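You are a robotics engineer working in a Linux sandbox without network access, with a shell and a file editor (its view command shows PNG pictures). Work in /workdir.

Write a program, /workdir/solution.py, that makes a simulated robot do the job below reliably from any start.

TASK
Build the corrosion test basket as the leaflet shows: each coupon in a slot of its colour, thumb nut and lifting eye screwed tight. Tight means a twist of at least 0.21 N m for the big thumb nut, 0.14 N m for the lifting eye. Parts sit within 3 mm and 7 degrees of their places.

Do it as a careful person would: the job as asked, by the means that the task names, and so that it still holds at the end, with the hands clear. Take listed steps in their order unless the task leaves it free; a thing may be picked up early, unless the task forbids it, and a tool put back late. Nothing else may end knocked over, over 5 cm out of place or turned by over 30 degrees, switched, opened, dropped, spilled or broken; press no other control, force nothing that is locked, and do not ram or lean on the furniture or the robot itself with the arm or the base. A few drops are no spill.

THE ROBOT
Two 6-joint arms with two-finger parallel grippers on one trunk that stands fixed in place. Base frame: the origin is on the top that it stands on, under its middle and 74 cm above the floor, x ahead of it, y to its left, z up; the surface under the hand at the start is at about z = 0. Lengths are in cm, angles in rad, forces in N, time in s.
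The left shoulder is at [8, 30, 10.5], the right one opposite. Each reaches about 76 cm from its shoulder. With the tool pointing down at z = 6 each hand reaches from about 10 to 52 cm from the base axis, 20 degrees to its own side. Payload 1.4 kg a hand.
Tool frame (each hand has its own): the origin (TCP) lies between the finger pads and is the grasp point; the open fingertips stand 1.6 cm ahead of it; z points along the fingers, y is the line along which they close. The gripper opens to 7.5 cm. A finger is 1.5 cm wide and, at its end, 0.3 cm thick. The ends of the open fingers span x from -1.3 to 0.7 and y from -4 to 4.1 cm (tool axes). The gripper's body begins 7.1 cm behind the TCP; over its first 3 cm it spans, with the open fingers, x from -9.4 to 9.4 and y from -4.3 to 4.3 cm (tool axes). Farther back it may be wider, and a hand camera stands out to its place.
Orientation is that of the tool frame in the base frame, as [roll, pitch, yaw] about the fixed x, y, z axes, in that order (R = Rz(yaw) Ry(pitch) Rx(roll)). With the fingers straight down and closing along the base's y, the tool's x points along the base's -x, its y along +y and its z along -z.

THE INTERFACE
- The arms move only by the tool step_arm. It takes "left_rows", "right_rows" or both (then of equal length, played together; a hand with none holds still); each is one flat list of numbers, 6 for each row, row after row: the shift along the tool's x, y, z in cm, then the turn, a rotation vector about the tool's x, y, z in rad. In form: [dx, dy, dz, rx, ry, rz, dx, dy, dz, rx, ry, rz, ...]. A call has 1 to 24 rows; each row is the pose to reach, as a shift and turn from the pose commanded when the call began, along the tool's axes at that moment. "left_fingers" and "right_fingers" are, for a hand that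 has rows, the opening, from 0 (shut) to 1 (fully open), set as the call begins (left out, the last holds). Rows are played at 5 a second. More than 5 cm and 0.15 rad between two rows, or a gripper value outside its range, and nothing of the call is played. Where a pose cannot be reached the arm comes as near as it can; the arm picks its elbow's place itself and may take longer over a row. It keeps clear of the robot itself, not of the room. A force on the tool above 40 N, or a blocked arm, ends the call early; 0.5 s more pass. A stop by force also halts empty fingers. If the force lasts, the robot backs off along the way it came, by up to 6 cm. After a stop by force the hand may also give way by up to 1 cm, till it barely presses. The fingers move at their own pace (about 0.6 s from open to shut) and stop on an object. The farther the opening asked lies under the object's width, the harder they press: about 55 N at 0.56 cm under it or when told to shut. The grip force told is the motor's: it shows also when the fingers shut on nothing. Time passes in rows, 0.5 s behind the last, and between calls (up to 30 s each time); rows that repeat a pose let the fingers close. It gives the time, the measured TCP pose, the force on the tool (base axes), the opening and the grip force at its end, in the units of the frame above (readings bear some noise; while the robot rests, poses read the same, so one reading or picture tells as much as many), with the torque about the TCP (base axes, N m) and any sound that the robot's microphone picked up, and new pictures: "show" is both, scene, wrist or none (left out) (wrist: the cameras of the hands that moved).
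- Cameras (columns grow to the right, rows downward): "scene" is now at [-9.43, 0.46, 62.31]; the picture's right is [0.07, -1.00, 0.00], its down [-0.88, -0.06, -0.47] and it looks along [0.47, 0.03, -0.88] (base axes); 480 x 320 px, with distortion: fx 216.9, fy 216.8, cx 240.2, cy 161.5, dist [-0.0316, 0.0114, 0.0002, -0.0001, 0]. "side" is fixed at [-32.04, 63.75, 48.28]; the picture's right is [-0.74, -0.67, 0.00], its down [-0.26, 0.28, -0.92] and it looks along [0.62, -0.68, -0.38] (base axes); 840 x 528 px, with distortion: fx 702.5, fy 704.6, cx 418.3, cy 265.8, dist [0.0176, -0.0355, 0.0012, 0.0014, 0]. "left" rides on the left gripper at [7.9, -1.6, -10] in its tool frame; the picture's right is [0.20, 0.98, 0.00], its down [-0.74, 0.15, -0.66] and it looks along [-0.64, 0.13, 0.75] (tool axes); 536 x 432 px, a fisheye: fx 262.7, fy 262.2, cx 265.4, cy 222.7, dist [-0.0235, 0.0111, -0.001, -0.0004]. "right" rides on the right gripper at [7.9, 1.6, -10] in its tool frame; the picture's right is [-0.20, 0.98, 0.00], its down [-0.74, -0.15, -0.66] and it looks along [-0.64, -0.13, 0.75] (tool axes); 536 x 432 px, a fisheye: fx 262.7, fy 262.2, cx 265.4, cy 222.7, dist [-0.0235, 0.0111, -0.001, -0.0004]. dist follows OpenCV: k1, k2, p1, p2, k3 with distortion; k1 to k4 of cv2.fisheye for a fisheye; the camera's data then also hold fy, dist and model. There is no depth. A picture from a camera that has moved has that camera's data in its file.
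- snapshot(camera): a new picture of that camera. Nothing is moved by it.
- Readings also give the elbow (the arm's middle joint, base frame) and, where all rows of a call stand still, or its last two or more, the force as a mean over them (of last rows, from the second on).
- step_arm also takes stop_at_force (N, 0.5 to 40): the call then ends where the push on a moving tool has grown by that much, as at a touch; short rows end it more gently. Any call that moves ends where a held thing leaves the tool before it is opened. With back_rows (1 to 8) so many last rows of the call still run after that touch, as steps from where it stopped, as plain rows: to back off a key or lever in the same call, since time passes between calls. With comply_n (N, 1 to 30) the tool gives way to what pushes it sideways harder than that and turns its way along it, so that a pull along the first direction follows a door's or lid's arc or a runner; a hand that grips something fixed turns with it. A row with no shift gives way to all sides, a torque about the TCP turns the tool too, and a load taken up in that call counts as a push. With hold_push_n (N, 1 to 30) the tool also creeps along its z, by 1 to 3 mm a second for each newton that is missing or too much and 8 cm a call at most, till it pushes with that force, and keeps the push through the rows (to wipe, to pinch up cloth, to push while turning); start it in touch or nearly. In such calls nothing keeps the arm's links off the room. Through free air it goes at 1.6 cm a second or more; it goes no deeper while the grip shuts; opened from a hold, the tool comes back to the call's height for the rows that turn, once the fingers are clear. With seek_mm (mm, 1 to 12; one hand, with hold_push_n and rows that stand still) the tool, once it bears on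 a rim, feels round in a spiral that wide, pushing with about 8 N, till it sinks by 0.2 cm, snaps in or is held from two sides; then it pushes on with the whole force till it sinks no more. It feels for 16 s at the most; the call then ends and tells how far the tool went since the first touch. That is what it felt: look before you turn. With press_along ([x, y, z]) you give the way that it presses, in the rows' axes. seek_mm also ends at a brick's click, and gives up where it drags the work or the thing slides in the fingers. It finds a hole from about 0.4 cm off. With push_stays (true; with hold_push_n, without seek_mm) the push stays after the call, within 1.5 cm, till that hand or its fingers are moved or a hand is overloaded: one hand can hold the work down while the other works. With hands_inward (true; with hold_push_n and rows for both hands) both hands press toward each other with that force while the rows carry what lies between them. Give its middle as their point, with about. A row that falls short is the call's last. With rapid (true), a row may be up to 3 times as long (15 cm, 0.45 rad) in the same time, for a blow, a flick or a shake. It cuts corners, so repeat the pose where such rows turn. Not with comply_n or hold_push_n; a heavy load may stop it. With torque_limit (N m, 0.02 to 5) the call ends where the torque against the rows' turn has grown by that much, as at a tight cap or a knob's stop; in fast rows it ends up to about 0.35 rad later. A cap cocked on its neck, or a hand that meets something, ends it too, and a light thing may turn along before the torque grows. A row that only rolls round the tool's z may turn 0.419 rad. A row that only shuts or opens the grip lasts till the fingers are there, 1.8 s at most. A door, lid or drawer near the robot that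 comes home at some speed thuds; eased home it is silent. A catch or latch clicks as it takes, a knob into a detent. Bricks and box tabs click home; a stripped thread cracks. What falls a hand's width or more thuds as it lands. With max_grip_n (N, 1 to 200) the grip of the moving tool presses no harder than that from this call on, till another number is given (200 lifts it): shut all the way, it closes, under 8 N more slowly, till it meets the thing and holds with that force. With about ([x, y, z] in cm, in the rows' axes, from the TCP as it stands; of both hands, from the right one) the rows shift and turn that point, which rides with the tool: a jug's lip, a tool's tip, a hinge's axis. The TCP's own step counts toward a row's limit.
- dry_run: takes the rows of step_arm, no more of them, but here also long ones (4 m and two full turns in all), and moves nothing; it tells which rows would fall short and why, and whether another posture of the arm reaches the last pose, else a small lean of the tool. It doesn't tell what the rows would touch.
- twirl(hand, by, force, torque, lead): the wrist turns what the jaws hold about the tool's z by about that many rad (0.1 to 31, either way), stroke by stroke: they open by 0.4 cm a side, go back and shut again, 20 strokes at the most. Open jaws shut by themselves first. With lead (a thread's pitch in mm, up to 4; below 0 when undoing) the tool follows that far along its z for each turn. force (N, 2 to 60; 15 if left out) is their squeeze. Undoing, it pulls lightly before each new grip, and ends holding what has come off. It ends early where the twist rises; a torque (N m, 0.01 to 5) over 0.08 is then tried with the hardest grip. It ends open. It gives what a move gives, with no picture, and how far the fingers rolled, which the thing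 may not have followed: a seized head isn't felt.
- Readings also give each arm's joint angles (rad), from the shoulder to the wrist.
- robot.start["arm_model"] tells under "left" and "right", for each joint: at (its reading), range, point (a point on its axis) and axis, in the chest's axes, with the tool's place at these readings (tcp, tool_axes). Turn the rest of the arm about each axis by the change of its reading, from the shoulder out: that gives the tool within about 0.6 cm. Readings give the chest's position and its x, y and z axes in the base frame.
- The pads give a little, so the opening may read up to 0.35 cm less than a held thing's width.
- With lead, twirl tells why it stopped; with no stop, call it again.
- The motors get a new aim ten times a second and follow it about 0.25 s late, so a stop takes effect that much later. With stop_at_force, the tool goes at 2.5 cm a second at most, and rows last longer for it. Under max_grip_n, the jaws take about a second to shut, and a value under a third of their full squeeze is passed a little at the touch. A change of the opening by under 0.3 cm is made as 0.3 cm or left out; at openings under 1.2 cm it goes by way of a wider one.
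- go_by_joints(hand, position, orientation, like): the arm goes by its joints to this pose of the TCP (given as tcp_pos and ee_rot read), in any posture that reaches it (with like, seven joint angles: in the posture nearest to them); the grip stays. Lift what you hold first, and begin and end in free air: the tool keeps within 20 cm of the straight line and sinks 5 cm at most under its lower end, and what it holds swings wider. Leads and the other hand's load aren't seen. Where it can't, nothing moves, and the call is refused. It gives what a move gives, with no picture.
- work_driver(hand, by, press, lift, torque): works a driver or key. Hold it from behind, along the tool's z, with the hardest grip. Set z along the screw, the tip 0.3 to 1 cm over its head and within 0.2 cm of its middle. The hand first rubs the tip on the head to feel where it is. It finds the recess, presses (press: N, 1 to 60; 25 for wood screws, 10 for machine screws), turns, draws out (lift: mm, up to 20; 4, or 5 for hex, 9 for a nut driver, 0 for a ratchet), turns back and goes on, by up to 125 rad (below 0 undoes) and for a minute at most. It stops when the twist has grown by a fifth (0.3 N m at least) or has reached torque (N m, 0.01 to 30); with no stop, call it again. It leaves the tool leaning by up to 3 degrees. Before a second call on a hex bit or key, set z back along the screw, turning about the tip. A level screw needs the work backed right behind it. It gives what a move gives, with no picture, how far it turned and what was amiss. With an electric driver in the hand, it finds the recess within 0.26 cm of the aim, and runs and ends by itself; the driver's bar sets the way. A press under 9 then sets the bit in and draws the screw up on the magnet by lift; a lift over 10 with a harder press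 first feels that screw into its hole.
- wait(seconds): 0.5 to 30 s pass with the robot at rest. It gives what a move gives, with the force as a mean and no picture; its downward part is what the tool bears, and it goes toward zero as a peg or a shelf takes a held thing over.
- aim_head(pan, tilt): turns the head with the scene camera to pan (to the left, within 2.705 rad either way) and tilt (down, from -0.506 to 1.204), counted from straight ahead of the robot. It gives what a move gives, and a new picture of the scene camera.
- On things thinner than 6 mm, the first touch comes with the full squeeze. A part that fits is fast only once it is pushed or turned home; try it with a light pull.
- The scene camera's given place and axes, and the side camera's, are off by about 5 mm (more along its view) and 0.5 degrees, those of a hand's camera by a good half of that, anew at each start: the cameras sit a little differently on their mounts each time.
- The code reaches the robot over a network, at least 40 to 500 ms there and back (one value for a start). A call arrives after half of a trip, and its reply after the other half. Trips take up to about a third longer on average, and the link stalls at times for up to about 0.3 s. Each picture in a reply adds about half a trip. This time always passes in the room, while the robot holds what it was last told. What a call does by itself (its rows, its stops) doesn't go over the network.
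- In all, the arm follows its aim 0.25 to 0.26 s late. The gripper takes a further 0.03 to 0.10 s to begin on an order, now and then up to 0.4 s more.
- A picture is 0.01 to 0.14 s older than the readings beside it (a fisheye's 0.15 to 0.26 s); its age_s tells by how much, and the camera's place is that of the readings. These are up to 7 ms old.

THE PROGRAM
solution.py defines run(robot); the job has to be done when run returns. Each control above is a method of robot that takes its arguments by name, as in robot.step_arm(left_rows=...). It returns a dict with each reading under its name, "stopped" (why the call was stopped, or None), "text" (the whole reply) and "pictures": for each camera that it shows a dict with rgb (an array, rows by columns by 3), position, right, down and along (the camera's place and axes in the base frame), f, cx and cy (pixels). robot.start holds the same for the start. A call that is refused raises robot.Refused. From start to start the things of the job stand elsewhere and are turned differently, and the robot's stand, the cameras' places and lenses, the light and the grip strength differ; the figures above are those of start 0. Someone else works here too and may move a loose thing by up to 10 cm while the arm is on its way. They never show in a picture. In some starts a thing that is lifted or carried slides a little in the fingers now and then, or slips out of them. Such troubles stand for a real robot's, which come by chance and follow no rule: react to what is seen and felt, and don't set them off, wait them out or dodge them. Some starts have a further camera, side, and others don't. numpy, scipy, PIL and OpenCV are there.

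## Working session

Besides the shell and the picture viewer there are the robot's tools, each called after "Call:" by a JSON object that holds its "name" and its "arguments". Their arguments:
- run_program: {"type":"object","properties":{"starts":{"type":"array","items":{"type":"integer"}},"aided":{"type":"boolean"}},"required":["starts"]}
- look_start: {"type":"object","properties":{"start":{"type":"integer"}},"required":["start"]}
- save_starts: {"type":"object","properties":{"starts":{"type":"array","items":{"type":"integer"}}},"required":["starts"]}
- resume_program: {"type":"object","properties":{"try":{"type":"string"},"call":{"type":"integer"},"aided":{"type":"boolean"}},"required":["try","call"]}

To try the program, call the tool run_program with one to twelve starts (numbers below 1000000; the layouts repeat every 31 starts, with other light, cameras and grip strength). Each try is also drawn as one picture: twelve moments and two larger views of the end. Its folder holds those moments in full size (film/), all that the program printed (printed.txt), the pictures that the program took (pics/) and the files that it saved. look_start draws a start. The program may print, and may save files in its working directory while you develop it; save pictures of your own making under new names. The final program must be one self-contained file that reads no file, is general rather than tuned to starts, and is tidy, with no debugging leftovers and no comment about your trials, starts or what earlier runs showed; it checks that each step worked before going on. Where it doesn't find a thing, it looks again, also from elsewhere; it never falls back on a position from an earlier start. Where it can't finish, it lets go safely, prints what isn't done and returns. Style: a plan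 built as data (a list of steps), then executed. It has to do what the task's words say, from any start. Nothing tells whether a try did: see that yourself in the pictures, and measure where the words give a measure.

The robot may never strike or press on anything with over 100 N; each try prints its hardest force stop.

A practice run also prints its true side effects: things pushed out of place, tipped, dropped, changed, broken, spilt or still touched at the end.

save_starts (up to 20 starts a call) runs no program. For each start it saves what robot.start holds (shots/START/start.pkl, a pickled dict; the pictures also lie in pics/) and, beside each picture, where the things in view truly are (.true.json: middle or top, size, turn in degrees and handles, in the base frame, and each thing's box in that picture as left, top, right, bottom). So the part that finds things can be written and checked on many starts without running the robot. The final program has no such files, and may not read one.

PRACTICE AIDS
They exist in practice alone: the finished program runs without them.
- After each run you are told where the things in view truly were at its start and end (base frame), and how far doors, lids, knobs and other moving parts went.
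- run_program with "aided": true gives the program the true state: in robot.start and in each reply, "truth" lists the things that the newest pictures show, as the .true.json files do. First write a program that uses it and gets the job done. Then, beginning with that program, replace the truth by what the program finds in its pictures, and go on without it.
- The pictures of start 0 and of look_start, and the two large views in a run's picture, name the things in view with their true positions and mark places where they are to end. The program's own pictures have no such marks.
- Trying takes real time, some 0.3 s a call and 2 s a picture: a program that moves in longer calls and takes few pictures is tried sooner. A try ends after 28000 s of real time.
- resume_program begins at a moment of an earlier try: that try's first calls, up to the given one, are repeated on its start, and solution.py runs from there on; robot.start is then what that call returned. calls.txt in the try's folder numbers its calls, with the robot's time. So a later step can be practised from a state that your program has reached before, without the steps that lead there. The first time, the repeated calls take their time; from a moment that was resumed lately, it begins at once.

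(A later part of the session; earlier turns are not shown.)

Call:
{"name": "run_program", "arguments": {"starts": [234,235,236,237,238,239,240,241,242,243,244,245], "aided": true}}

```text
start 234: the program ran to its end; ended at 1524 s after 825 calls; force stops 0; side effects: none; picture: runs/048_start234/film.png
truly, at the start (base frame, cm): basket foot middle [15.2, 7.3, 7.4], turned -159.0 degrees; slotted carrier middle [37.9, 14.4, 1.8], turned -5.0 degrees; keeper disc middle [41.5, 37.5, 1.2], turned 171.0 degrees; copper coupon middle [27.7, -8.7, 3.9], turned -107.0 degrees; brass coupon middle [43.8, -13.6, 3.9], turned -107.0 degrees; steel coupon middle [35.7, -11.2, 3.9], turned -107.0 degrees; copper coupon middle [39.8, -12.4, 3.9], turned -107.0 degrees; brass coupon middle [31.7, -10.0, 3.9], turned -107.0 degrees; steel coupon middle [47.8, -14.8, 3.9], turned -107.0 degrees; guard rod middle [38.0, -18.3, 4.5], turned -107.0 degrees; guard rod middle [42.0, -19.5, 4.5], turned -107.0 degrees; guard rod middle [46.0, -20.8, 4.5], turned -107.0 degrees; spacer sleeve middle [20.3, -7.9, 2.0], turned 43.0 degrees; thick washer middle [25.9, -14.7, 3.1], turned -107.0 degrees; big thumb nut middle [6.1, -12.0, 0.7], turned -110.0 degrees; lifting eye middle [37.4, -0.5, 0.8], turned -111.0 degrees
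truly, at the end (base frame, cm): basket foot middle [18.9, 6.6, 7.4], turned -160.0 degrees; slotted carrier middle [18.9, 6.5, 3.4], turned -159.0 degrees; keeper disc middle [18.9, 6.5, 10.4], turned 81.0 degrees; copper coupon middle [15.5, 5.4, 5.5], turned -159.0 degrees; brass coupon middle [19.5, 10.1, 5.5], turned -99.0 degrees; brass coupon middle [18.5, 3.0, 5.5], turned -99.0 degrees; steel coupon middle [16.1, 8.9, 5.5], turned -39.0 degrees; guard rod middle [20.6, 2.2, 6.1], turned 111.0 degrees; guard rod middle [21.8, 10.1, 6.1], turned 172.0 degrees; guard rod middle [14.4, 7.3, 6.1], turned 111.0 degrees; spacer sleeve middle [18.8, 6.5, 7.2], turned -84.0 degrees; big thumb nut middle [18.9, 6.6, 12.7], turned -110.0 degrees; lifting eye middle [18.9, 6.6, 16.0], turned -28.0 degrees; port stopper middle [26.3, 59.5, 10.7], turned -90.0 degrees; electrode sleeve middle [26.3, 63.5, 9.8], turned -90.0 degrees; temperature probe middle [26.3, 51.5, 8.3], turned -90.0 degrees
{'coupon 4': 11, 'guard rod 2': 7, 'eye': 11, 'washer': 9, 'sleeve': 12}
ALL IN PLACE
t 1523.6 calls 825

start 235: the program ran to its end; ended at 1897 s after 863 calls; force stops 0; side effects: none; picture: runs/048_start235/film.png
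truly, at the start (base frame, cm): basket foot middle [14.4, 4.9, 7.4], turned -147.0 degrees; slotted carrier middle [22.4, 29.1, 1.8], turned 115.0 degrees; keeper disc middle [38.0, 28.8, 1.2], turned 168.0 degrees; copper coupon middle [20.5, -11.2, 3.9], turned -85.0 degrees; brass coupon middle [37.2, -9.8, 3.9], turned -85.0 degrees; steel coupon middle [28.9, -10.5, 3.9], turned -85.0 degrees; copper coupon middle [33.0, -10.2, 3.9], turned -85.0 degrees; brass coupon middle [24.7, -10.9, 3.9], turned -85.0 degrees; steel coupon middle [41.4, -9.5, 3.9], turned -85.0 degrees; guard rod middle [33.6, -16.3, 4.5], turned -85.0 degrees; guard rod middle [37.8, -16.0, 4.5], turned -85.0 degrees; guard rod middle [41.9, -15.6, 4.5], turned -85.0 degrees; spacer sleeve middle [14.1, -6.9, 2.0], turned -74.0 degrees; thick washer middle [21.0, -17.4, 3.1], turned -85.0 degrees; big thumb nut middle [27.0, 3.5, 0.7], turned 55.0 degrees; lifting eye middle [36.1, -1.4, 0.8], turned -128.0 degrees
truly, at the end (base frame, cm): basket foot middle [17.0, 6.9, 7.4], turned -123.0 degrees; slotted carrier middle [17.0, 6.9, 3.4], turned -123.0 degrees; keeper disc middle [17.0, 6.9, 10.4], turned 117.0 degrees; copper coupon middle [15.0, 3.8, 5.5], turned -123.0 degrees; brass coupon middle [34.8, -5.9, 0.2], turned -88.0 degrees; steel coupon middle [20.6, 6.6, 5.5], turned 177.0 degrees; copper coupon middle [19.1, 9.7, 5.5], turned -123.0 degrees; brass coupon middle [18.7, 3.6, 5.5], turned -63.0 degrees; steel coupon middle [13.4, 7.1, 5.5], turned 177.0 degrees; guard rod middle [20.9, 4.3, 6.1], turned -63.0 degrees; guard rod middle [17.3, 11.4, 6.1], turned -91.0 degrees; guard rod middle [12.9, 4.8, 6.1], turned 27.0 degrees; spacer sleeve middle [16.9, 6.8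, 7.2], turned -87.0 degrees; thick washer middle [17.0, 6.9, 11.8], turned -168.0 degrees; big thumb nut middle [17.0, 6.9, 12.7], turned -95.0 degrees; lifting eye middle [17.0, 6.9, 16.0], turned 146.0 degrees
{'coupon 5': 9, 'guard rod 2': 9, 'nut': 7, 'keeper': 8, 'sleeve': 7}
FAIL fit coupon 5 Trouble('no grip suits the coupon 5')
sleeve off [ 0.14 -0.03  0.1 ] tilt 180; brass coupon at [ 1.04 21.9   0.  ] tilt 90
t 1896.0 calls 863

start 236: the program ran to its end; ended at 2095 s after 1000 calls; force stops 0; side effects: none; picture: runs/048_start236/film.png
truly, at the start (base frame, cm): basket foot middle [39.8, 26.1, 7.4], turned 13.0 degrees; slotted carrier middle [13.0, 11.6, 1.8], turned -163.0 degrees; keeper disc middle [41.4, 4.1, 1.2], turned -170.0 degrees; copper coupon middle [26.1, -7.8, 3.9], turned -89.0 degrees; brass coupon middle [42.9, -7.6, 3.9], turned -89.0 degrees; steel coupon middle [34.5, -7.7, 3.9], turned -89.0 degrees; copper coupon middle [38.7, -7.7, 3.9], turned -89.0 degrees; brass coupon middle [30.3, -7.8, 3.9], turned -89.0 degrees; steel coupon middle [47.1, -7.6, 3.9], turned -89.0 degrees; guard rod middle [38.7, -13.9, 4.5], turned -89.0 degrees; guard rod middle [42.9, -13.8, 4.5], turned -89.0 degrees; guard rod middle [47.1, -13.8, 4.5], turned -89.0 degrees; spacer sleeve middle [32.7, -20.3, 2.0], turned 22.0 degrees; thick washer middle [26.1, -14.0, 3.1], turned -89.0 degrees; big thumb nut middle [26.1, 10.9, 0.7], turned -75.0 degrees; lifting eye middle [19.0, -1.0, 0.8], turned -143.0 degrees
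truly, at the end (base frame, cm): basket foot middle [16.2, -10.0, 7.4], turned -93.0 degrees; slotted carrier middle [16.2, -10.1, 3.4], turned -94.0 degrees; keeper disc middle [16.2, -10.0, 10.4], turned -95.0 degrees; copper coupon middle [15.9, -13.7, 5.5], turned 86.0 degrees; brass coupon middle [13.3, -7.9, 5.5], turned -34.0 degrees; steel coupon middle [19.4, -8.5, 5.5], turned -155.0 degrees; copper coupon middle [16.4, -6.5, 5.5], turned -94.0 degrees; brass coupon middle [19.1, -12.1, 5.5], turned 146.0 degrees; steel coupon middle [12.9, -11.6, 5.5], turned -154.0 degrees; guard rod middle [20.8, -10.4, 6.1], turned 176.0 degrees; guard rod middle [14.2, -5.9, 6.1], turned -64.0 degrees; guard rod middle [45.0, -12.8, 5.9], turned -92.0 degrees; spacer sleeve middle [16.2, -10.0, 7.2], turned 0.0 degrees; thick washer middle [16.2, -10.0, 11.8], turned -95.0 degrees; big thumb nut middle [16.2, -10.0, 12.7], turned -61.0 degrees; lifting eye middle [16.2, -10.0, 16.0], turned 116.0 degrees
{'coupon 1': 10, 'guard rod 3': 12, 'nut': 12, 'keeper': 7, 'washer': 10}
FAIL fit guard rod 3 Trouble('no grip suits the guard rod 3')
guard rod at [ 1.29 28.91  1.8 ] tilt 0
t 2095.2 calls 1000

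start 237: the program ran to its end; ended at 1408 s after 725 calls; force stops 0; side effects: none; picture: runs/048_start237/film.png
truly, at the start (base frame, cm): basket foot middle [36.7, 15.1, 7.4], turned 73.0 degrees; slotted carrier middle [18.2, 31.2, 1.8], turned 89.0 degrees; keeper disc middle [48.9, 33.5, 1.2], turned 131.0 degrees; copper coupon middle [16.6, -7.4, 3.9], turned -87.0 degrees; brass coupon middle [33.4, -6.5, 3.9], turned -87.0 degrees; steel coupon middle [25.0, -7.0, 3.9], turned -87.0 degrees; copper coupon middle [29.2, -6.7, 3.9], turned -87.0 degrees; brass coupon middle [20.8, -7.2, 3.9], turned -87.0 degrees; steel coupon middle [37.6, -6.3, 3.9], turned -87.0 degrees; guard rod middle [29.5, -12.9, 4.5], turned -87.0 degrees; guard rod middle [33.7, -12.7, 4.5], turned -87.0 degrees; guard rod middle [37.9, -12.5, 4.5], turned -87.0 degrees; spacer sleeve middle [28.1, -22.6, 2.0], turned -156.0 degrees; thick washer middle [16.9, -13.6, 3.1], turned -87.0 degrees; big thumb nut middle [31.5, 3.1, 0.7], turned 129.0 degrees; lifting eye middle [22.6, 1.7, 0.8], turned 57.0 degrees
truly, at the end (base frame, cm): basket foot middle [18.4, 10.5, 7.4], turned 126.0 degrees; slotted carrier middle [18.4, 10.4, 3.4], turned 127.0 degrees; keeper disc middle [18.4, 10.4, 10.4], turned 128.0 degrees; copper coupon middle [16.4, 13.3, 5.5], turned -53.0 degrees; brass coupon middle [22.0, 10.8, 5.5], turned 7.0 degrees; steel coupon middle [16.9, 7.1, 5.5], turned -113.0 degrees; copper coupon middle [20.6, 7.5, 5.5], turned 127.0 degrees; brass coupon middle [14.8, 9.9, 5.5], turned -173.0 degrees; steel coupon middle [19.8, 13.7, 5.5], turned 67.0 degrees; guard rod middle [14.7, 7.6, 6.1], turned 82.0 degrees; guard rod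 middle [22.7, 8.6, 6.1], turned 82.0 degrees; guard rod middle [17.9, 14.9, 6.1], turned 8.0 degrees; spacer sleeve middle [18.4, 10.4, 7.2], turned -37.0 degrees; thick washer middle [18.5, 10.4, 11.8], turned -157.0 degrees; big thumb nut middle [18.4, 10.5, 12.7], turned -13.0 degrees; lifting eye middle [18.4, 10.5, 16.0], turned -157.0 degrees
{'coupon 6': 10, 'guard rod 3': 7, 'keeper': 13, 'sleeve': 7, 'nut': 7}
sleeve off [-0.08  0.06  0.1 ] tilt 180
t 1408.3 calls 725

start 238: the program ran to its end; ended at 1469 s after 749 calls; force stops 0; side effects: none; picture: runs/048_start238/film.png
truly, at the start (base frame, cm): basket foot middle [25.5, 1.8, 7.4], turned -77.0 degrees; slotted carrier middle [17.9, 17.8, 1.8], turned 82.0 degrees; keeper disc middle [39.9, 21.0, 1.2], turned 1.0 degrees; copper coupon middle [21.5, -16.3, 3.9], turned -118.0 degrees; brass coupon middle [36.4, -24.1, 3.9], turned -118.0 degrees; steel coupon middle [29.0, -20.2, 3.9], turned -118.0 degrees; copper coupon middle [32.7, -22.1, 3.9], turned -118.0 degrees; brass coupon middle [25.2, -18.3, 3.9], turned -118.0 degrees; steel coupon middle [40.1, -26.0, 3.9], turned -118.0 degrees; guard rod middle [29.8, -27.6, 4.5], turned -118.0 degrees; guard rod middle [33.5, -29.6, 4.5], turned -118.0 degrees; guard rod middle [37.3, -31.5, 4.5], turned -118.0 degrees; spacer sleeve middle [17.6, -8.7, 2.0], turned -90.0 degrees; thick washer middle [18.6, -21.8, 3.1], turned -118.0 degrees; big thumb nut middle [45.8, -1.0, 0.7], turned 35.0 degrees; lifting eye middle [38.0, -5.5, 0.8], turned -30.0 degrees
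truly, at the end (base frame, cm): basket foot middle [25.6, 1.9, 7.4], turned -79.0 degrees; slotted carrier middle [25.6, 1.9, 3.4], turned -79.0 degrees; keeper disc middle [25.6, 1.9, 10.4], turned -79.0 degrees; copper coupon middle [26.3, -1.7, 5.5], turned -79.0 degrees; brass coupon middle [22.2, 3.1, 5.5], turned -19.0 degrees; steel coupon middle [28.3, 4.3, 5.5], turned -139.0 degrees; copper coupon middle [24.9, 5.4, 5.5], turned -79.0 degrees; brass coupon middle [28.9, 0.6, 5.5], turned 161.0 degrees; steel coupon middle [22.9, -0.4, 5.5], turned -139.0 degrees; guard rod middle [30.1, 2.8, 6.1], turned -95.0 degrees; guard rod middle [22.6, 5.4, 6.1], turned -49.0 degrees; guard rod middle [24.1, -2.4, 6.1], turned -139.0 degrees; spacer sleeve middle [25.5, 1.9, 7.2], turned -45.0 degrees; thick washer middle [25.6, 1.9, 11.8], turned -64.0 degrees; big thumb nut middle [25.6, 1.9, 12.7], turned -92.0 degrees; lifting eye middle [25.6, 1.9, 16.0], turned 134.0 degrees
{'coupon 5': 9, 'guard rod 1': 8, 'eye': 12, 'sleeve': 13, 'nut': 8}
ALL IN PLACE
t 1469.2 calls 749

start 239: the program ran to its end; ended at 987 s after 373 calls; force stops 0; side effects: none; picture: runs/048_start239/film.png
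truly, at the start (base frame, cm): basket foot middle [13.1, 11.7, 7.4], turned 86.0 degrees; slotted carrier middle [35.2, 18.5, 1.8], turned -91.0 degrees; keeper disc middle [17.7, 33.2, 1.2], turned 2.0 degrees; copper coupon middle [22.0, -6.8, 3.9], turned -90.0 degrees; brass coupon middle [38.8, -6.9, 3.9], turned -90.0 degrees; steel coupon middle [30.4, -6.8, 3.9], turned -90.0 degrees; copper coupon middle [34.6, -6.8, 3.9], turned -90.0 degrees; brass coupon middle [26.2, -6.8, 3.9], turned -90.0 degrees; steel coupon middle [43.0, -6.9, 3.9], turned -90.0 degrees; guard rod middle [34.6, -13.0, 4.5], turned -90.0 degrees; guard rod middle [38.8, -13.1, 4.5], turned -90.0 degrees; guard rod middle [43.0, -13.1, 4.5], turned -90.0 degrees; spacer sleeve middle [47.4, -19.1, 2.0], turned 16.0 degrees; thick washer middle [22.0, -13.0, 3.1], turned -90.0 degrees; big thumb nut middle [28.7, 8.0, 0.7], turned 79.0 degrees; lifting eye middle [49.2, -23.9, 0.8], turned 93.0 degrees
truly, at the end (base frame, cm): basket foot middle [19.3, 9.4, 7.4], turned 70.0 degrees; slotted carrier middle [19.3, 9.3, 3.4], turned 70.0 degrees; keeper disc middle [17.7, 33.2, 1.2], turned 2.0 degrees; copper coupon middle [24.7, -5.3, 4.7], turned -92.0 degrees; brass coupon middle [38.8, -6.9, 3.9], turned -90.0 degrees; steel coupon middle [30.4, -6.8, 3.9], turned -90.0 degrees; copper coupon middle [34.6, -6.8, 3.9], turned -90.0 degrees; brass coupon middle [26.6, -6.8, 3.9], turned -90.0 degrees; steel coupon middle [43.0, -6.9, 3.9], turned -90.0 degrees; guard rod middle [34.6, -13.0, 4.5], turned -90.0 degrees; guard rod middle [38.8, -13.1, 4.5], turned -90.0 degrees; guard rod middle [43.0, -13.1, 4.5], turned -90.0 degrees; spacer sleeve middle [19.3, 9.4, 7.2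], turned 42.0 degrees; thick washer middle [22.0, -13.0, 3.1], turned -90.0 degrees; big thumb nut middle [28.7, 8.0, 0.7], turned 79.0 degrees; lifting eye middle [49.2, -23.9, 0.8], turned 93.0 degrees
{'coupon 1': 9, 'guard rod 1': 8, 'sleeve': 7, 'keeper': 8, 'washer': 10}
FAIL fit coupon 1 Trouble('the fingers missed the coupon 1')
t 987.0 calls 373

start 240: the program ran to its end; ended at 1829 s after 805 calls; force stops 0; side effects: none; picture: runs/048_start240/film.png
truly, at the start (base frame, cm): basket foot middle [21.8, 14.6, 7.4], turned -36.0 degrees; slotted carrier middle [20.0, 32.6, 1.8], turned -176.0 degrees; keeper disc middle [40.7, 24.1, 1.2], turned -165.0 degrees; copper coupon middle [23.7, -1.0, 3.9], turned -107.0 degrees; brass coupon middle [39.7, -6.0, 3.9], turned -107.0 degrees; steel coupon middle [31.7, -3.5, 3.9], turned -107.0 degrees; copper coupon middle [35.7, -4.7, 3.9], turned -107.0 degrees; brass coupon middle [27.7, -2.3, 3.9], turned -107.0 degrees; steel coupon middle [43.7, -7.2, 3.9], turned -107.0 degrees; guard rod middle [33.9, -10.7, 4.5], turned -107.0 degrees; guard rod middle [37.9, -11.9, 4.5], turned -107.0 degrees; guard rod middle [41.9, -13.1, 4.5], turned -107.0 degrees; spacer sleeve middle [34.6, 10.5, 2.0], turned -26.0 degrees; thick washer middle [21.8, -7.0, 3.1], turned -107.0 degrees; big thumb nut middle [17.7, -20.1, 0.7], turned 66.0 degrees; lifting eye middle [45.8, -24.9, 0.8], turned -81.0 degrees
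truly, at the end (base frame, cm): basket foot middle [18.0, 9.2, 7.4], turned -67.0 degrees; slotted carrier middle [17.9, 9.2, 3.4], turned -65.0 degrees; keeper disc middle [17.9, 9.2, 10.4], turned 174.0 degrees; copper coupon middle [19.4, 6.0, 5.5], turned -65.0 degrees; brass coupon middle [14.4, 9.5, 5.5], turned -5.0 degrees; steel coupon middle [20.1, 12.0, 5.5], turned 55.0 degrees; copper coupon middle [16.4, 12.5, 5.5], turned -65.0 degrees; brass coupon middle [21.5, 8.9, 5.5], turned 175.0 degrees; steel coupon middle [15.8, 6.2, 5.5], turned -125.0 degrees; guard rod middle [22.1, 11.1, 6.1], turned -139.0 degrees; guard rod middle [14.2, 11.8, 6.1], turned -50.0 degrees; guard rod middle [17.5, 4.6, 6.1], turned -65.0 degrees; spacer sleeve middle [18.0, 9.2, 7.2], turned -44.0 degrees; thick washer middle [18.0, 9.2, 11.8], turned -116.0 degrees; big thumb nut middle [18.0, 9.2, 12.7], turned -50.0 degrees; lifting eye middle [18.0, 9.2, 16.0], turned -40.0 degrees
{'coupon 2': 13, 'guard rod 3': 8, 'washer': 10, 'eye': 10, 'nut': 12}
washer off [-0.   0.   0.1] tilt 180
t 1828.3 calls 805

start 241: the program ran to its end; ended at 2064 s after 968 calls; force stops 0; side effects: none; picture: runs/048_start241/film.png
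truly, at the start (base frame, cm): basket foot middle [17.5, 10.8, 7.4], turned -80.0 degrees; slotted carrier middle [24.8, 30.1, 1.8], turned 121.0 degrees; keeper disc middle [40.4, 20.5, 1.2], turned -89.0 degrees; copper coupon middle [14.2, -11.6, 3.9], turned -64.0 degrees; brass coupon middle [29.2, -4.1, 3.9], turned -64.0 degrees; steel coupon middle [21.7, -7.9, 3.9], turned -64.0 degrees; copper coupon middle [25.4, -6.0, 3.9], turned -64.0 degrees; brass coupon middle [17.9, -9.7, 3.9], turned -64.0 degrees; steel coupon middle [33.0, -2.3, 3.9], turned -64.0 degrees; guard rod middle [28.2, -11.5, 4.5], turned -64.0 degrees; guard rod middle [32.0, -9.7, 4.5], turned -64.0 degrees; guard rod middle [35.7, -7.8, 4.5], turned -64.0 degrees; spacer sleeve middle [54.4, -14.0, 2.0], turned 140.0 degrees; thick washer middle [16.9, -17.2, 3.1], turned -64.0 degrees; big thumb nut middle [28.5, 5.6, 0.7], turned 169.0 degrees; lifting eye middle [44.8, 36.5, 0.8], turned 68.0 degrees
truly, at the end (base frame, cm): basket foot middle [18.5, 1.8, 7.4], turned -65.0 degrees; slotted carrier middle [18.5, 1.8, 3.4], turned -65.0 degrees; keeper disc middle [18.5, 1.8, 10.4], turned 175.0 degrees; copper coupon middle [18.7, -13.5, 2.0], turned -94.0 degrees; brass coupon middle [14.9, 2.1, 5.5], turned -5.0 degrees; steel coupon middle [20.6, 4.7, 5.5], turned 55.0 degrees; copper coupon middle [16.9, 5.1, 5.5], turned 115.0 degrees; brass coupon middle [22.1, 1.6, 5.5], turned 175.0 degrees; steel coupon middle [16.4, -1.1, 5.5], turned -125.0 degrees; guard rod middle [22.6, 3.7, 6.1], turned -95.0 degrees; guard rod middle [14.7, 4.4, 6.1], turned -170.0 degrees; guard rod middle [18.1, -2.8, 6.1], turned -65.0 degrees; spacer sleeve middle [18.5, 1.9, 7.2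], turned 178.0 degrees; thick washer middle [18.5, 1.8, 11.8], turned 25.0 degrees; big thumb nut middle [18.5, 1.8, 12.7], turned -167.0 degrees; lifting eye middle [18.5, 1.8, 16.0], turned -4.0 degrees
{'coupon 1': 13, 'guard rod 2': 11, 'keeper': 10, 'nut': 12, 'washer': 9}
FAIL fit coupon 1 Trouble('no grip suits the coupon 1')
washer off [0.  0.  0.1] tilt 180; copper coupon at [13.95 -6.28  1.8 ] tilt 90
t 2063.2 calls 968

start 242: the program ran to its end; ended at 2351 s after 992 calls; force stops 0; side effects: none; picture: runs/048_start242/film.png
truly, at the start (base frame, cm): basket foot middle [17.1, 11.0, 7.4], turned 84.0 degrees; slotted carrier middle [21.7, 29.2, 1.8], turned 111.0 degrees; keeper disc middle [38.8, 30.3, 1.2], turned 10.0 degrees; copper coupon middle [26.0, -2.1, 3.9], turned -96.0 degrees; brass coupon middle [42.7, -3.7, 3.9], turned -96.0 degrees; steel coupon middle [34.4, -2.9, 3.9], turned -96.0 degrees; copper coupon middle [38.5, -3.3, 3.9], turned -96.0 degrees; brass coupon middle [30.2, -2.5, 3.9], turned -96.0 degrees; steel coupon middle [46.9, -4.2, 3.9], turned -96.0 degrees; guard rod middle [37.9, -9.5, 4.5], turned -96.0 degrees; guard rod middle [42.1, -9.9, 4.5], turned -96.0 degrees; guard rod middle [46.3, -10.3, 4.5], turned -96.0 degrees; spacer sleeve middle [18.3, -14.5, 2.0], turned 155.0 degrees; thick washer middle [25.4, -8.2, 3.1], turned -96.0 degrees; big thumb nut middle [30.1, 15.7, 0.7], turned -17.0 degrees; lifting eye middle [34.8, 5.9, 0.8], turned -62.0 degrees
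truly, at the end (base frame, cm): basket foot middle [15.5, 0.1, 7.4], turned 159.0 degrees; slotted carrier middle [15.5, 0.1, 3.4], turned 159.0 degrees; keeper disc middle [15.5, 0.1, 10.4], turned -81.0 degrees; copper coupon middle [12.1, 1.4, 5.5], turned -21.0 degrees; brass coupon middle [18.3, 2.3, 5.5], turned -141.0 degrees; steel coupon middle [16.0, -3.6, 5.5], turned -82.0 degrees; copper coupon middle [18.8, -1.4, 5.5], turned 159.0 degrees; brass coupon middle [23.3, -3.4, 2.8], turned -110.0 degrees; steel coupon middle [14.9, 3.7, 5.5], turned -81.0 degrees; guard rod middle [13.8, -4.2, 6.1], turned -157.0 degrees; guard rod middle [20.1, 0.7, 6.1], turned 97.0 degrees; guard rod middle [12.6, 3.7, 6.1], turned -36.0 degrees; spacer sleeve middle [15.5, 0.1, 7.2], turned 8.0 degrees; thick washer middle [15.5, 0.1, 11.8], turned -115.0 degrees; big thumb nut middle [15.5, 0.1, 12.7], turned -14.0 degrees; lifting eye middle [15.5, 0.1, 16.0], turned -19.0 degrees
{'coupon 2': 11, 'guard rod 2': 12, 'washer': 11, 'eye': 9, 'sleeve': 9}
FAIL fit coupon 2 Trouble('no grip suits the coupon 2')
brass coupon at [-8.54  0.47  1.8 ] tilt 76
t 2350.5 calls 992

start 243: the program ran to its end; ended at 1860 s after 950 calls; force stops 0; side effects: none; picture: runs/048_start243/film.png
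truly, at the start (base frame, cm): basket foot middle [22.5, 20.1, 7.4], turned -96.0 degrees; slotted carrier middle [27.7, 41.0, 1.8], turned 17.0 degrees; keeper disc middle [39.0, 25.3, 1.2], turned -110.0 degrees; copper coupon middle [24.3, 2.5, 3.9], turned -90.0 degrees; brass coupon middle [41.1, 2.5, 3.9], turned -90.0 degrees; steel coupon middle [32.7, 2.5, 3.9], turned -90.0 degrees; copper coupon middle [36.9, 2.5, 3.9], turned -90.0 degrees; brass coupon middle [28.5, 2.5, 3.9], turned -90.0 degrees; steel coupon middle [45.3, 2.5, 3.9], turned -90.0 degrees; guard rod middle [36.9, -3.7, 4.5], turned -90.0 degrees; guard rod middle [41.1, -3.7, 4.5], turned -90.0 degrees; guard rod middle [45.3, -3.7, 4.5], turned -90.0 degrees; spacer sleeve middle [45.1, 9.2, 2.0], turned -73.0 degrees; thick washer middle [24.3, -3.7, 3.1], turned -90.0 degrees; big thumb nut middle [53.0, -6.1, 0.7], turned -137.0 degrees; lifting eye middle [22.8, -11.3, 0.8], turned 74.0 degrees
truly, at the end (base frame, cm): basket foot middle [24.1, 12.2, 7.4], turned -89.0 degrees; slotted carrier middle [24.2, 12.2, 3.4], turned -89.0 degrees; keeper disc middle [24.2, 12.2, 10.4], turned 151.0 degrees; copper coupon middle [24.3, 8.6, 5.5], turned -89.0 degrees; brass coupon middle [21.1, 13.9, 5.5], turned -29.0 degrees; steel coupon middle [27.2, 14.2, 5.5], turned 31.0 degrees; copper coupon middle [24.1, 15.8, 5.5], turned -89.0 degrees; brass coupon middle [27.3, 10.3, 5.5], turned -29.0 degrees; steel coupon middle [21.2, 10.2, 5.5], turned -149.0 degrees; guard rod middle [35.9, -0.7, 5.9], turned -88.0 degrees; guard rod middle [21.8, 16.1, 6.1], turned -74.0 degrees; guard rod middle [22.0, 8.2, 6.1], turned -133.0 degrees; spacer sleeve middle [24.2, 12.2, 7.2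], turned 80.0 degrees; thick washer middle [24.2, 12.1, 11.8], turned -179.0 degrees; big thumb nut middle [24.1, 12.2, 12.7], turned 119.0 degrees; lifting eye middle [24.1, 12.2, 16.0], turned -28.0 degrees
{'coupon 3': 11, 'guard rod 1': 10, 'sleeve': 11, 'keeper': 8, 'eye': 12}
FAIL fit guard rod 1 Trouble('no grip suits the guard rod 1')
sleeve off [0.  0.1 0.1] tilt 180; steel coupon at [-1.95  3.13  2.  ] tilt 176; guard rod at [13.1  11.57  1.8 ] tilt 0
t 1860.0 calls 950

start 244: the program ran to its end; ended at 1563 s after 783 calls; force stops 0; side effects: none; picture: runs/048_start244/film.png
truly, at the start (base frame, cm): basket foot middle [23.0, 14.0, 7.4], turned 170.0 degrees; slotted carrier middle [22.0, 30.1, 1.8], turned -155.0 degrees; keeper disc middle [41.4, 31.0, 1.2], turned -35.0 degrees; copper coupon middle [14.1, -3.7, 3.9], turned -101.0 degrees; brass coupon middle [30.6, -6.9, 3.9], turned -101.0 degrees; steel coupon middle [22.3, -5.3, 3.9], turned -101.0 degrees; copper coupon middle [26.4, -6.1, 3.9], turned -101.0 degrees; brass coupon middle [18.2, -4.5, 3.9], turned -101.0 degrees; steel coupon middle [34.7, -7.7, 3.9], turned -101.0 degrees; guard rod middle [25.3, -12.2, 4.5], turned -101.0 degrees; guard rod middle [29.4, -13.0, 4.5], turned -101.0 degrees; guard rod middle [33.5, -13.8, 4.5], turned -101.0 degrees; spacer sleeve middle [38.7, 12.2, 2.0], turned 2.0 degrees; thick washer middle [12.9, -9.8, 3.1], turned -101.0 degrees; big thumb nut middle [39.8, 6.9, 0.7], turned 80.0 degrees; lifting eye middle [39.8, 18.2, 0.8], turned 38.0 degrees
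truly, at the end (base frame, cm): basket foot middle [25.9, 9.4, 7.4], turned -124.0 degrees; slotted carrier middle [26.0, 9.3, 3.4], turned -125.0 degrees; keeper disc middle [25.9, 9.3, 10.4], turned -5.0 degrees; copper coupon middle [23.9, 6.4, 5.5], turned -125.0 degrees; brass coupon middle [24.6, 12.6, 5.5], turned -65.0 degrees; steel coupon middle [29.6, 9.1, 5.5], turned -5.0 degrees; copper coupon middle [27.9, 12.4, 5.5], turned 55.0 degrees; brass coupon middle [27.5, 6.1, 5.5], turned -64.0 degrees; steel coupon middle [22.4, 9.8, 5.5], turned -5.0 degrees; guard rod middle [29.8, 6.7, 6.1], turned -95.0 degrees; guard rod middle [26.4, 13.9, 6.1], turned -50.0 degrees; guard rod middle [21.8, 7.4, 6.1], turned 145.0 degrees; spacer sleeve middle [25.9, 9.3, 7.2], turned -18.0 degrees; thick washer middle [26.0, 9.4, 11.8], turned -95.0 degrees; big thumb nut middle [25.9, 9.4, 12.7], turned 59.0 degrees; lifting eye middle [25.9, 9.4, 16.0], turned -175.0 degrees
{'coupon 6': 9, 'guard rod 2': 9, 'eye': 12, 'washer': 8, 'keeper': 10}
ALL IN PLACE
t 1562.8 calls 783

start 245: the program ran to its end; ended at 4015 s after 1452 calls; force stops 0; side effects: none; picture: runs/048_start245/film.png
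truly, at the start (base frame, cm): basket foot middle [27.8, 6.6, 7.4], turned -163.0 degrees; slotted carrier middle [23.6, 29.8, 1.8], turned 104.0 degrees; keeper disc middle [43.4, 22.7, 1.2], turned 172.0 degrees; copper coupon middle [24.4, -10.9, 3.9], turned -86.0 degrees; brass coupon middle [41.2, -9.7, 3.9], turned -86.0 degrees; steel coupon middle [32.8, -10.3, 3.9], turned -86.0 degrees; copper coupon middle [37.0, -10.0, 3.9], turned -86.0 degrees; brass coupon middle [28.6, -10.6, 3.9], turned -86.0 degrees; steel coupon middle [45.4, -9.4, 3.9], turned -86.0 degrees; guard rod middle [37.5, -16.2, 4.5], turned -86.0 degrees; guard rod middle [41.6, -15.9, 4.5], turned -86.0 degrees; guard rod middle [45.8, -15.5, 4.5], turned -86.0 degrees; spacer sleeve middle [47.6, 4.5, 2.0], turned -77.0 degrees; thick washer middle [24.9, -17.1, 3.1], turned -86.0 degrees; big thumb nut middle [28.3, 18.1, 0.7], turned 104.0 degrees; lifting eye middle [11.3, 0.2, 0.8], turned 44.0 degrees
truly, at the end (base frame, cm): basket foot middle [19.1, 6.6, 7.4], turned -63.0 degrees; slotted carrier middle [19.2, 6.6, 3.4], turned -63.0 degrees; keeper disc middle [19.2, 6.5, 10.4], turned 57.0 degrees; copper coupon middle [20.9, 3.3, 5.5], turned -63.0 degrees; brass coupon middle [15.5, 6.7, 5.5], turned 177.0 degrees; steel coupon middle [21.0, 9.7, 5.5], turned 57.0 degrees; copper coupon middle [17.4, 9.7, 5.5], turned -63.0 degrees; brass coupon middle [22.8, 6.4, 5.5], turned 177.0 degrees; steel coupon middle [17.3, 3.6, 5.5], turned -123.0 degrees; guard rod middle [36.8, -13.2, 5.9], turned -91.0 degrees; guard rod middle [15.3, 9.0, 6.1], turned -48.0 degrees; guard rod middle [18.9, 2.0, 6.1], turned -63.0 degrees; spacer sleeve middle [19.1, 6.6, 7.2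], turned -87.0 degrees; thick washer middle [19.2, 6.5, 11.8], turned -153.0 degrees; big thumb nut middle [19.1, 6.6, 12.7], turned 41.0 degrees; lifting eye middle [18.2, 6.5, 13.8], turned -73.0 degrees
{'coupon 3': 9, 'guard rod 1': 11, 'eye': 13, 'sleeve': 13, 'keeper': 7}
FAIL fit guard rod 1 Trouble('the right arm was stopped: out of reach')
FAIL fit eye Trouble('the right arm was stopped: out of reach')
t 4014.7 calls 1452
```

```bash
cd /workdir; for r in 236 243; do echo "== $r"; awk '/SIMULATED SLIP/{n++} /STATE .* fit guard/{g=1} /STATE .* fit keeper/{g=0} g&&/SIMULATED SLIP/{p=1} p&&/Traceback/{exit} p' runs/048_start$r/log.txt | grep -a -v "  fit[0-9]\|=route" | cut -c1-190 | head -48; done
```

```text
== 236
[ 488 1114.1] SIMULATED SLIP at [ 41.48 -11.7   15.48]
[ 488 1114.1] TROUBLE simulated slip
[ 488 1114.1] recover <fit guard rod 3>
[ 489 1115.5] .=fingers None tcp [ 41.47 -11.7   15.48] lean 32 gap 2.21 F [ 1.5 -0.5  0.2] lag [  8 -13  10  -7 -13 -12]
[ 490 1117.5] .hunt guard rod 3
[ 494 1128.3] ..inspect guard rod 3 [13.42 -3.75]
[ 499 1140.3] ...=find [[15.55 -7.84  3.3 ],0.12] 
[ 499 1140.3] ..=inspect None guard rod 3 est [13.42  0.3   3.8 ] yaw 0.0 tilt 90.0 TRUE [14.1, -6.0, 6.1] z0 2.0 yaw -63.0 tilt 0
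[ 499 1140.3] ..inspect guard rod 3 [ 41.29 -11.6 ]
[ 503 1148.9] ...=find [[ 46.98 -14.66   2.41],0.35] 
[ 503 1148.9] ...=see False left guard rod 3 est [ 46.98 -14.66   2.41] yaw -142.9 tilt 23.3 TRUE [45.0, -12.8, 5.9] z0 1.8 yaw -92.0 tilt 0
[ 503 1148.9] ...look_at guard rod 3 [left,right]
[ 505 1153.6] ....=see False left guard rod 3 est [ 46.98 -14.66   2.41] yaw -142.9 tilt 23.3 TRUE [45.0, -12.8, 5.9] z0 1.8 yaw -92.0 tilt 0
[ 511 1170.9] ....=see False right guard rod 3 est [ 46.98 -14.66   2.41] yaw -142.9 tilt 23.3 TRUE [45.0, -12.8, 5.9] z0 1.8 yaw -92.0 tilt 0
[ 512 1170.9] ..=inspect None guard rod 3 est [ 46.98 -14.66   2.41] yaw -142.9 tilt 23.3 TRUE [45.0, -12.8, 5.9] z0 1.8 yaw -92.0 tilt 0
[ 514 1173.9] ..inspect guard rod 3 [54.02  4.95]
[ 518 1180.4] ...=find [[53.11 14.33  0.37],0.27] 
[ 518 1180.4] ..=inspect None guard rod 3 est [54.02  9.    0.5 ] yaw 0.0 tilt 90.0 TRUE [45.0, -12.8, 5.9] z0 1.8 yaw -92.0 tilt 0
[ 520 1186.2] ..inspect guard rod 3 [12.36 22.77]
[ 524 1193.8] ...=find [[14.68 28.6   0.  ],0.49] 
[ 524 1193.8] ...=see False right guard rod 3 est [14.68 28.6   0.  ] yaw 24.6 tilt 0.0 TRUE [14.1, -6.0, 6.1] z0 2.0 yaw -63.0 tilt 0
[ 524 1193.8] ...look_at guard rod 3 [left,right]
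[ 526 1196.8] ....=see False right guard rod 3 est [14.68 28.6   0.  ] yaw 24.6 tilt 0.0 TRUE [14.1, -6.0, 6.1] z0 2.0 yaw -63.0 tilt 0
[ 527 1196.8] ..=inspect None guard rod 3 est [14.68 28.6   0.  ] yaw 24.6 tilt 0.0 TRUE [14.1, -6.0, 6.1] z0 2.0 yaw -63.0 tilt 0
[ 527 1196.8] ..inspect guard rod 3 [23.31 39.01]
[ 535 1218.3] ...=find [[23.58 42.11  0.  ],0.97] 
[ 535 1218.3] ...=see True left guard rod 3 est [24.3  42.25 -0.02] yaw -11.0 tilt 0.0 TRUE [14.1, -6.0, 6.1] z0 2.0 yaw -63.0 tilt 0
[ 535 1218.3] ..=inspect [left,] guard rod 3 est [24.3  42.25 -0.02] yaw -11.0 tilt 0.0 TRUE [14.1, -6.0, 6.1] z0 2.0 yaw -63.0 tilt 0
[ 535 1218.3] fit <fit guard rod 3>
[ 535 1218.3] .fetch <fit guard rod 3>
[ 535 1218.3] ..review
[ 536 1218.3] ..locate guard rod 3
[ 536 1218.3] ...look_at guard rod 3 [left,right]
[ 538 1227.1] ....=see True left guard rod 3 est [24.35 42.67 -0.  ] yaw -11.0 tilt 0.0 TRUE [14.1, -6.0, 6.1] z0 2.0 yaw -63.0 tilt 0
[ 538 1227.1] TROUBLE no grip suits the guard rod 3
[ 538 1227.1] recover <fit guard rod 3>
[ 539 1228.5] .=fingers None tcp [23.22 36.25  9.24] lean 50 gap 7.5 F [-0.6 -0.8 -0.3] lag [-11   9  -1  13   4  19]
[ 540 1230.7] fit <fit guard rod 3>
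[ 540 1230.7] .fetch <fit guard rod 3>
[ 540 1230.7] ..review
[ 541 1230.7] ..locate guard rod 3
[ 541 1230.7] ...look_at guard rod 3 [left,right]
[ 543 1238.6] ....=see True left guard rod 3 est [24.56 41.98  0.08] yaw -11.0 tilt 0.0 TRUE [14.1, -6.0, 6.1] z0 2.0 yaw -63.0 tilt 0
[ 543 1238.6] TROUBLE no grip suits the guard rod 3
[ 543 1238.6] recover <fit guard rod 3>
[ 544 1240.0] .=fingers None tcp [22.26 37.99 10.24] lean 40 gap 7.5 F [-1.3 -0.4  0.3] lag [-3  0  0  5  1  4]
[ 545 1242.2] hunt guard rod 3
[ 548 1248.0] .inspect guard rod 3 [13.42 -3.75]
== 243
[ 334  690.4] SIMULATED SLIP at [33.64  3.68 12.6 ]
[ 334  690.4] TROUBLE simulated slip
[ 334  690.4] recover <fit guard rod 1>
[ 335  691.8] .=fingers None tcp [33.72  3.73 12.57] lean 20 gap 2.21 F [ 0.9 -0.6  0.6] lag [  3 -11   3  -9   1   5]
[ 336  693.8] .hunt guard rod 1
[ 340  702.2] ..inspect guard rod 1 [33.68 12.59]
[ 345  714.0] ...=find [[28.62  7.11  1.12],0.11] 
[ 345  714.0] ..=inspect None guard rod 1 est [33.68 16.64  2.  ] yaw 0.0 tilt 90.0 TRUE [36.0, -0.7, 5.9] z0 1.8 yaw -88.0 tilt 0
[ 345  714.0] ..inspect guard rod 1 [42.36 -0.69]
[ 349  721.4] ...=find [[45.39 -4.32  0.47],-0.00] 
[ 349  721.4] ..=inspect None guard rod 1 est [42.36  3.36  2.26] yaw 0.0 tilt 90.0 TRUE [41.1, -3.7, 4.5] z0 0.4 yaw -90.0 tilt 0
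[ 349  721.4] ..inspect guard rod 1 [34.82 65.18]
[ 354  734.8] ...=find [[26.64 58.02  0.2 ],0.57] 
[ 354  734.8] ...=see False left guard rod 1 est [26.64 58.02  0.2 ] yaw 144.2 tilt 75.8 TRUE [36.0, -0.7, 5.9] z0 1.8 yaw -88.0 tilt 0
[ 354  734.8] ...look_at guard rod 1 [left,right]
[ 356  738.4] ....=see False left guard rod 1 est [26.64 58.02  0.2 ] yaw 144.2 tilt 75.8 TRUE [36.0, -0.7, 5.9] z0 1.8 yaw -88.0 tilt 0
[ 357  738.4] ..=inspect None guard rod 1 est [26.64 58.02  0.2 ] yaw 144.2 tilt 75.8 TRUE [36.0, -0.7, 5.9] z0 1.8 yaw -88.0 tilt 0
[ 357  738.4] ..inspect guard rod 1 [34.05  3.71]
[ 362  748.8] ...=find [[24.51  5.89  4.05],0.03] 
[ 362  748.8] ..=inspect None guard rod 1 est [34.05  7.76  2.26] yaw 0.0 tilt 90.0 TRUE [36.0, -0.7, 5.9] z0 1.8 yaw -88.0 tilt 0
[ 367  766.2] ..inspect guard rod 1 [42.89  9.2 ]
[ 371  772.1] ...=find [[52.  11.6  0. ],-0.09] 
[ 371  772.1] ..=inspect None guard rod 1 est [42.89 13.25  0.5 ] yaw 0.0 tilt 90.0 TRUE [36.0, -0.7, 5.9] z0 1.8 yaw -88.0 tilt 0
[ 371  772.1] ..inspect guard rod 1 [53.77  6.18]
[ 375  778.2] ...=find [[48.67 16.17  6.07],0.46] 
[ 375  778.2] ...=see False right guard rod 1 est [48.67 16.17  6.07] yaw 46.7 tilt 130.5 TRUE [45.3, -3.7, 4.5] z0 0.4 yaw -90.0 tilt 0
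[ 375  778.2] ...look_at guard rod 1 [left,right]
[ 380  796.7] ....=see True left guard rod 1 est [49.32 14.43  6.09] yaw 37.9 tilt 130.5 TRUE [45.3, -3.7, 4.5] z0 0.4 yaw -90.0 tilt 0
[ 380  796.7] ..=inspect [left,] guard rod 1 est [49.32 14.43  6.09] yaw 37.9 tilt 130.5 TRUE [45.3, -3.7, 4.5] z0 0.4 yaw -90.0 tilt 0
[ 380  796.7] fit <fit guard rod 1>
[ 380  796.7] .fetch <fit guard rod 1>
[ 380  796.7] ..review
[ 381  796.7] ...locate guard rod 1
[ 381  796.7] ....look_at guard rod 1 [left,right]
[ 383  798.7] .....=see True left guard rod 1 est [49.05 14.3   6.09] yaw 44.1 tilt 130.5 TRUE [45.3, -3.7, 4.5] z0 0.4 yaw -90.0 tilt 0
[ 383  798.7] ..locate guard rod 1
[ 383  798.7] ...look_at guard rod 1 [left,right]
[ 385  804.2] ....=see True left guard rod 1 est [49.   14.45  6.09] yaw 44.5 tilt 130.5 TRUE [45.3, -3.7, 4.5] z0 0.4 yaw -90.0 tilt 0
[ 385  804.2] TROUBLE no grip suits the guard rod 1
[ 385  804.2] recover <fit guard rod 1>
[ 386  805.7] .=fingers None tcp [48.78 13.03 11.27] lean 20 gap 7.48 F [ 0.1  0.  -0.5] lag [ 1 -4  6 -3  1 -2]
[ 387  807.7] fit <fit guard rod 1>
[ 387  807.7] .fetch <fit guard rod 1>
[ 387  807.7] ..review
[ 388  807.7] ...locate guard rod 1
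[ 388  807.7] ....look_at guard rod 1 [left,right]
[ 390  809.8] .....=see True left guard rod 1 est [48.99 14.5   6.08] yaw 45.0 tilt 130.5 TRUE [45.3, -3.7, 4.5] z0 0.4 yaw -90.0 tilt 0
[ 390  809.8] ..locate guard rod 1
```

```bash
cd /workdir; sed -n 203,295p src/e1_parts.py
```

```text
def distances(points, blocks):
    """Distance from each point to each block; a block's row is followed by its yaw."""
    x, y, half_x, half_y, radius, low, high, yaw = blocks.T
    dx, dy, z = points[..., 0, None] - x, points[..., 1, None] - y, points[..., 2, None]
    u, v = np.abs(dx * np.cos(yaw) + dy * np.sin(yaw)) - half_x, np.abs(dy * np.cos(yaw) - dx * np.sin(yaw)) - half_y
    level = np.hypot(np.maximum(u, 0), np.maximum(v, 0)) + np.minimum(np.maximum(u, v), 0) - radius
    upright = np.maximum(low - z, z - high)
    return np.hypot(np.maximum(level, 0), np.maximum(upright, 0)) + np.minimum(np.maximum(level, upright), 0)


class Thing:
    """A part or the rack. Its pose is kept relative to what bears it: another thing, a hand, or the bench (None).

    posture is the way it rests on the bench: its pose relative to the place under its middle.
    origin and target, each a relative pose and a bearer, tell where a hand took it and is to put it."""

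    def __init__(self, name, kind, local, bearer=None):
        self.name, self.kind, self.local, self.bearer = name, kind, local, bearer
        self.edges, self.shape = KINDS[kind]
        self.sighted, self.posture, self.mishaps = False, np.eye(4), 0
        self.origin = self.target = None

    @property
    def held(self):
        return self.bearer is not None and not isinstance(self.bearer, Thing)

    @property
    def pose(self):
        return self.local if self.bearer is None else self.bearer.pose @ self.local

    @property
    def grounded(self):
        """Its pose without the error in the height at which it was seen on the bench."""
        return self.pose if self.bearer else moved(self.pose, -(self.pose @ inv(self.posture))[2, 3] * UP)

    @property
    def middle(self):
        return apply(self.pose, (self.shape[-1][-1] if self.kind != "foot" else 2) / 2 * UP)

    @property
    def lying(self):
        return tilt_of(self.pose) > 0.3

    @property
    def root(self):
        return self.bearer.root if isinstance(self.bearer, Thing) else self

    @property
    def slotted(self):
        """Whether it is a slender part that stands among others in the rack or the carrier."""
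        return self.kind in ("coupon", "guard") and isinstance(self.bearer, Thing)

    def deceives(self, eye):
        """Whether it is slotted, and seen from so high or so low that its empty seat might look the same."""
        x, y, z = eye - self.middle
        return self.slotted and not 0.3 < np.arctan2(np.hypot(x, y), z) < 0.98

    def height_over(self, seat):
        return apply(inv(seat), self.pose[:3, 3])[2]

    def reverse(self):
        """Takes its other end for its top."""
        turn = end_for_end(self.shape[-1][-1])
        self.local, self.posture = self.local @ turn, self.posture @ turn

    def solids(self, T):
        return [solid_at(T, prism(r, low, high, x, y) if r else block((-hx, -hy, low), (hx, hy, high)))
                for x, y, hx, hy, r, low, high in self.shape]

    def blocks(self):
        T = self.pose
        if self.lying:
            balls = self.balls()
            return [(*cylinder(r, z - r, z + r, x, y), 0)
                    for (x, y, z), r in zip(apply(T, balls[:, :3]), 1.2 * balls[:, 3])]
        return [(*apply(T, (x, y, 0))[:2], hx, hy, r, low + T[2, 3], high + T[2, 3], yaw_of(T))
                for x, y, hx, hy, r, low, high in self.shape]

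    def balls(self):
        """Balls along the rims of its blocks, in its own axes."""
        balls = []
        for x, y, hx, hy, r, low, high in self.shape:
            size = min(max(hy, r), (high - low) / 2, 0.9)
            count = 1 if r <= size else int(4 * r) + 2
            ends = [(hx - size, 0, 0), (size - hx, 0, 0)]
            plan = [polar(r - size, 2 * PI * i / count) for i in range(count)] if r else ends
            for z in np.linspace(low + size, high - size, int((high - low - 2 * size) / 1.2 + 1.8)):
                balls += [(x + px, y + py, z, size) for px, py, _ in plan]
        return np.array(balls)
```

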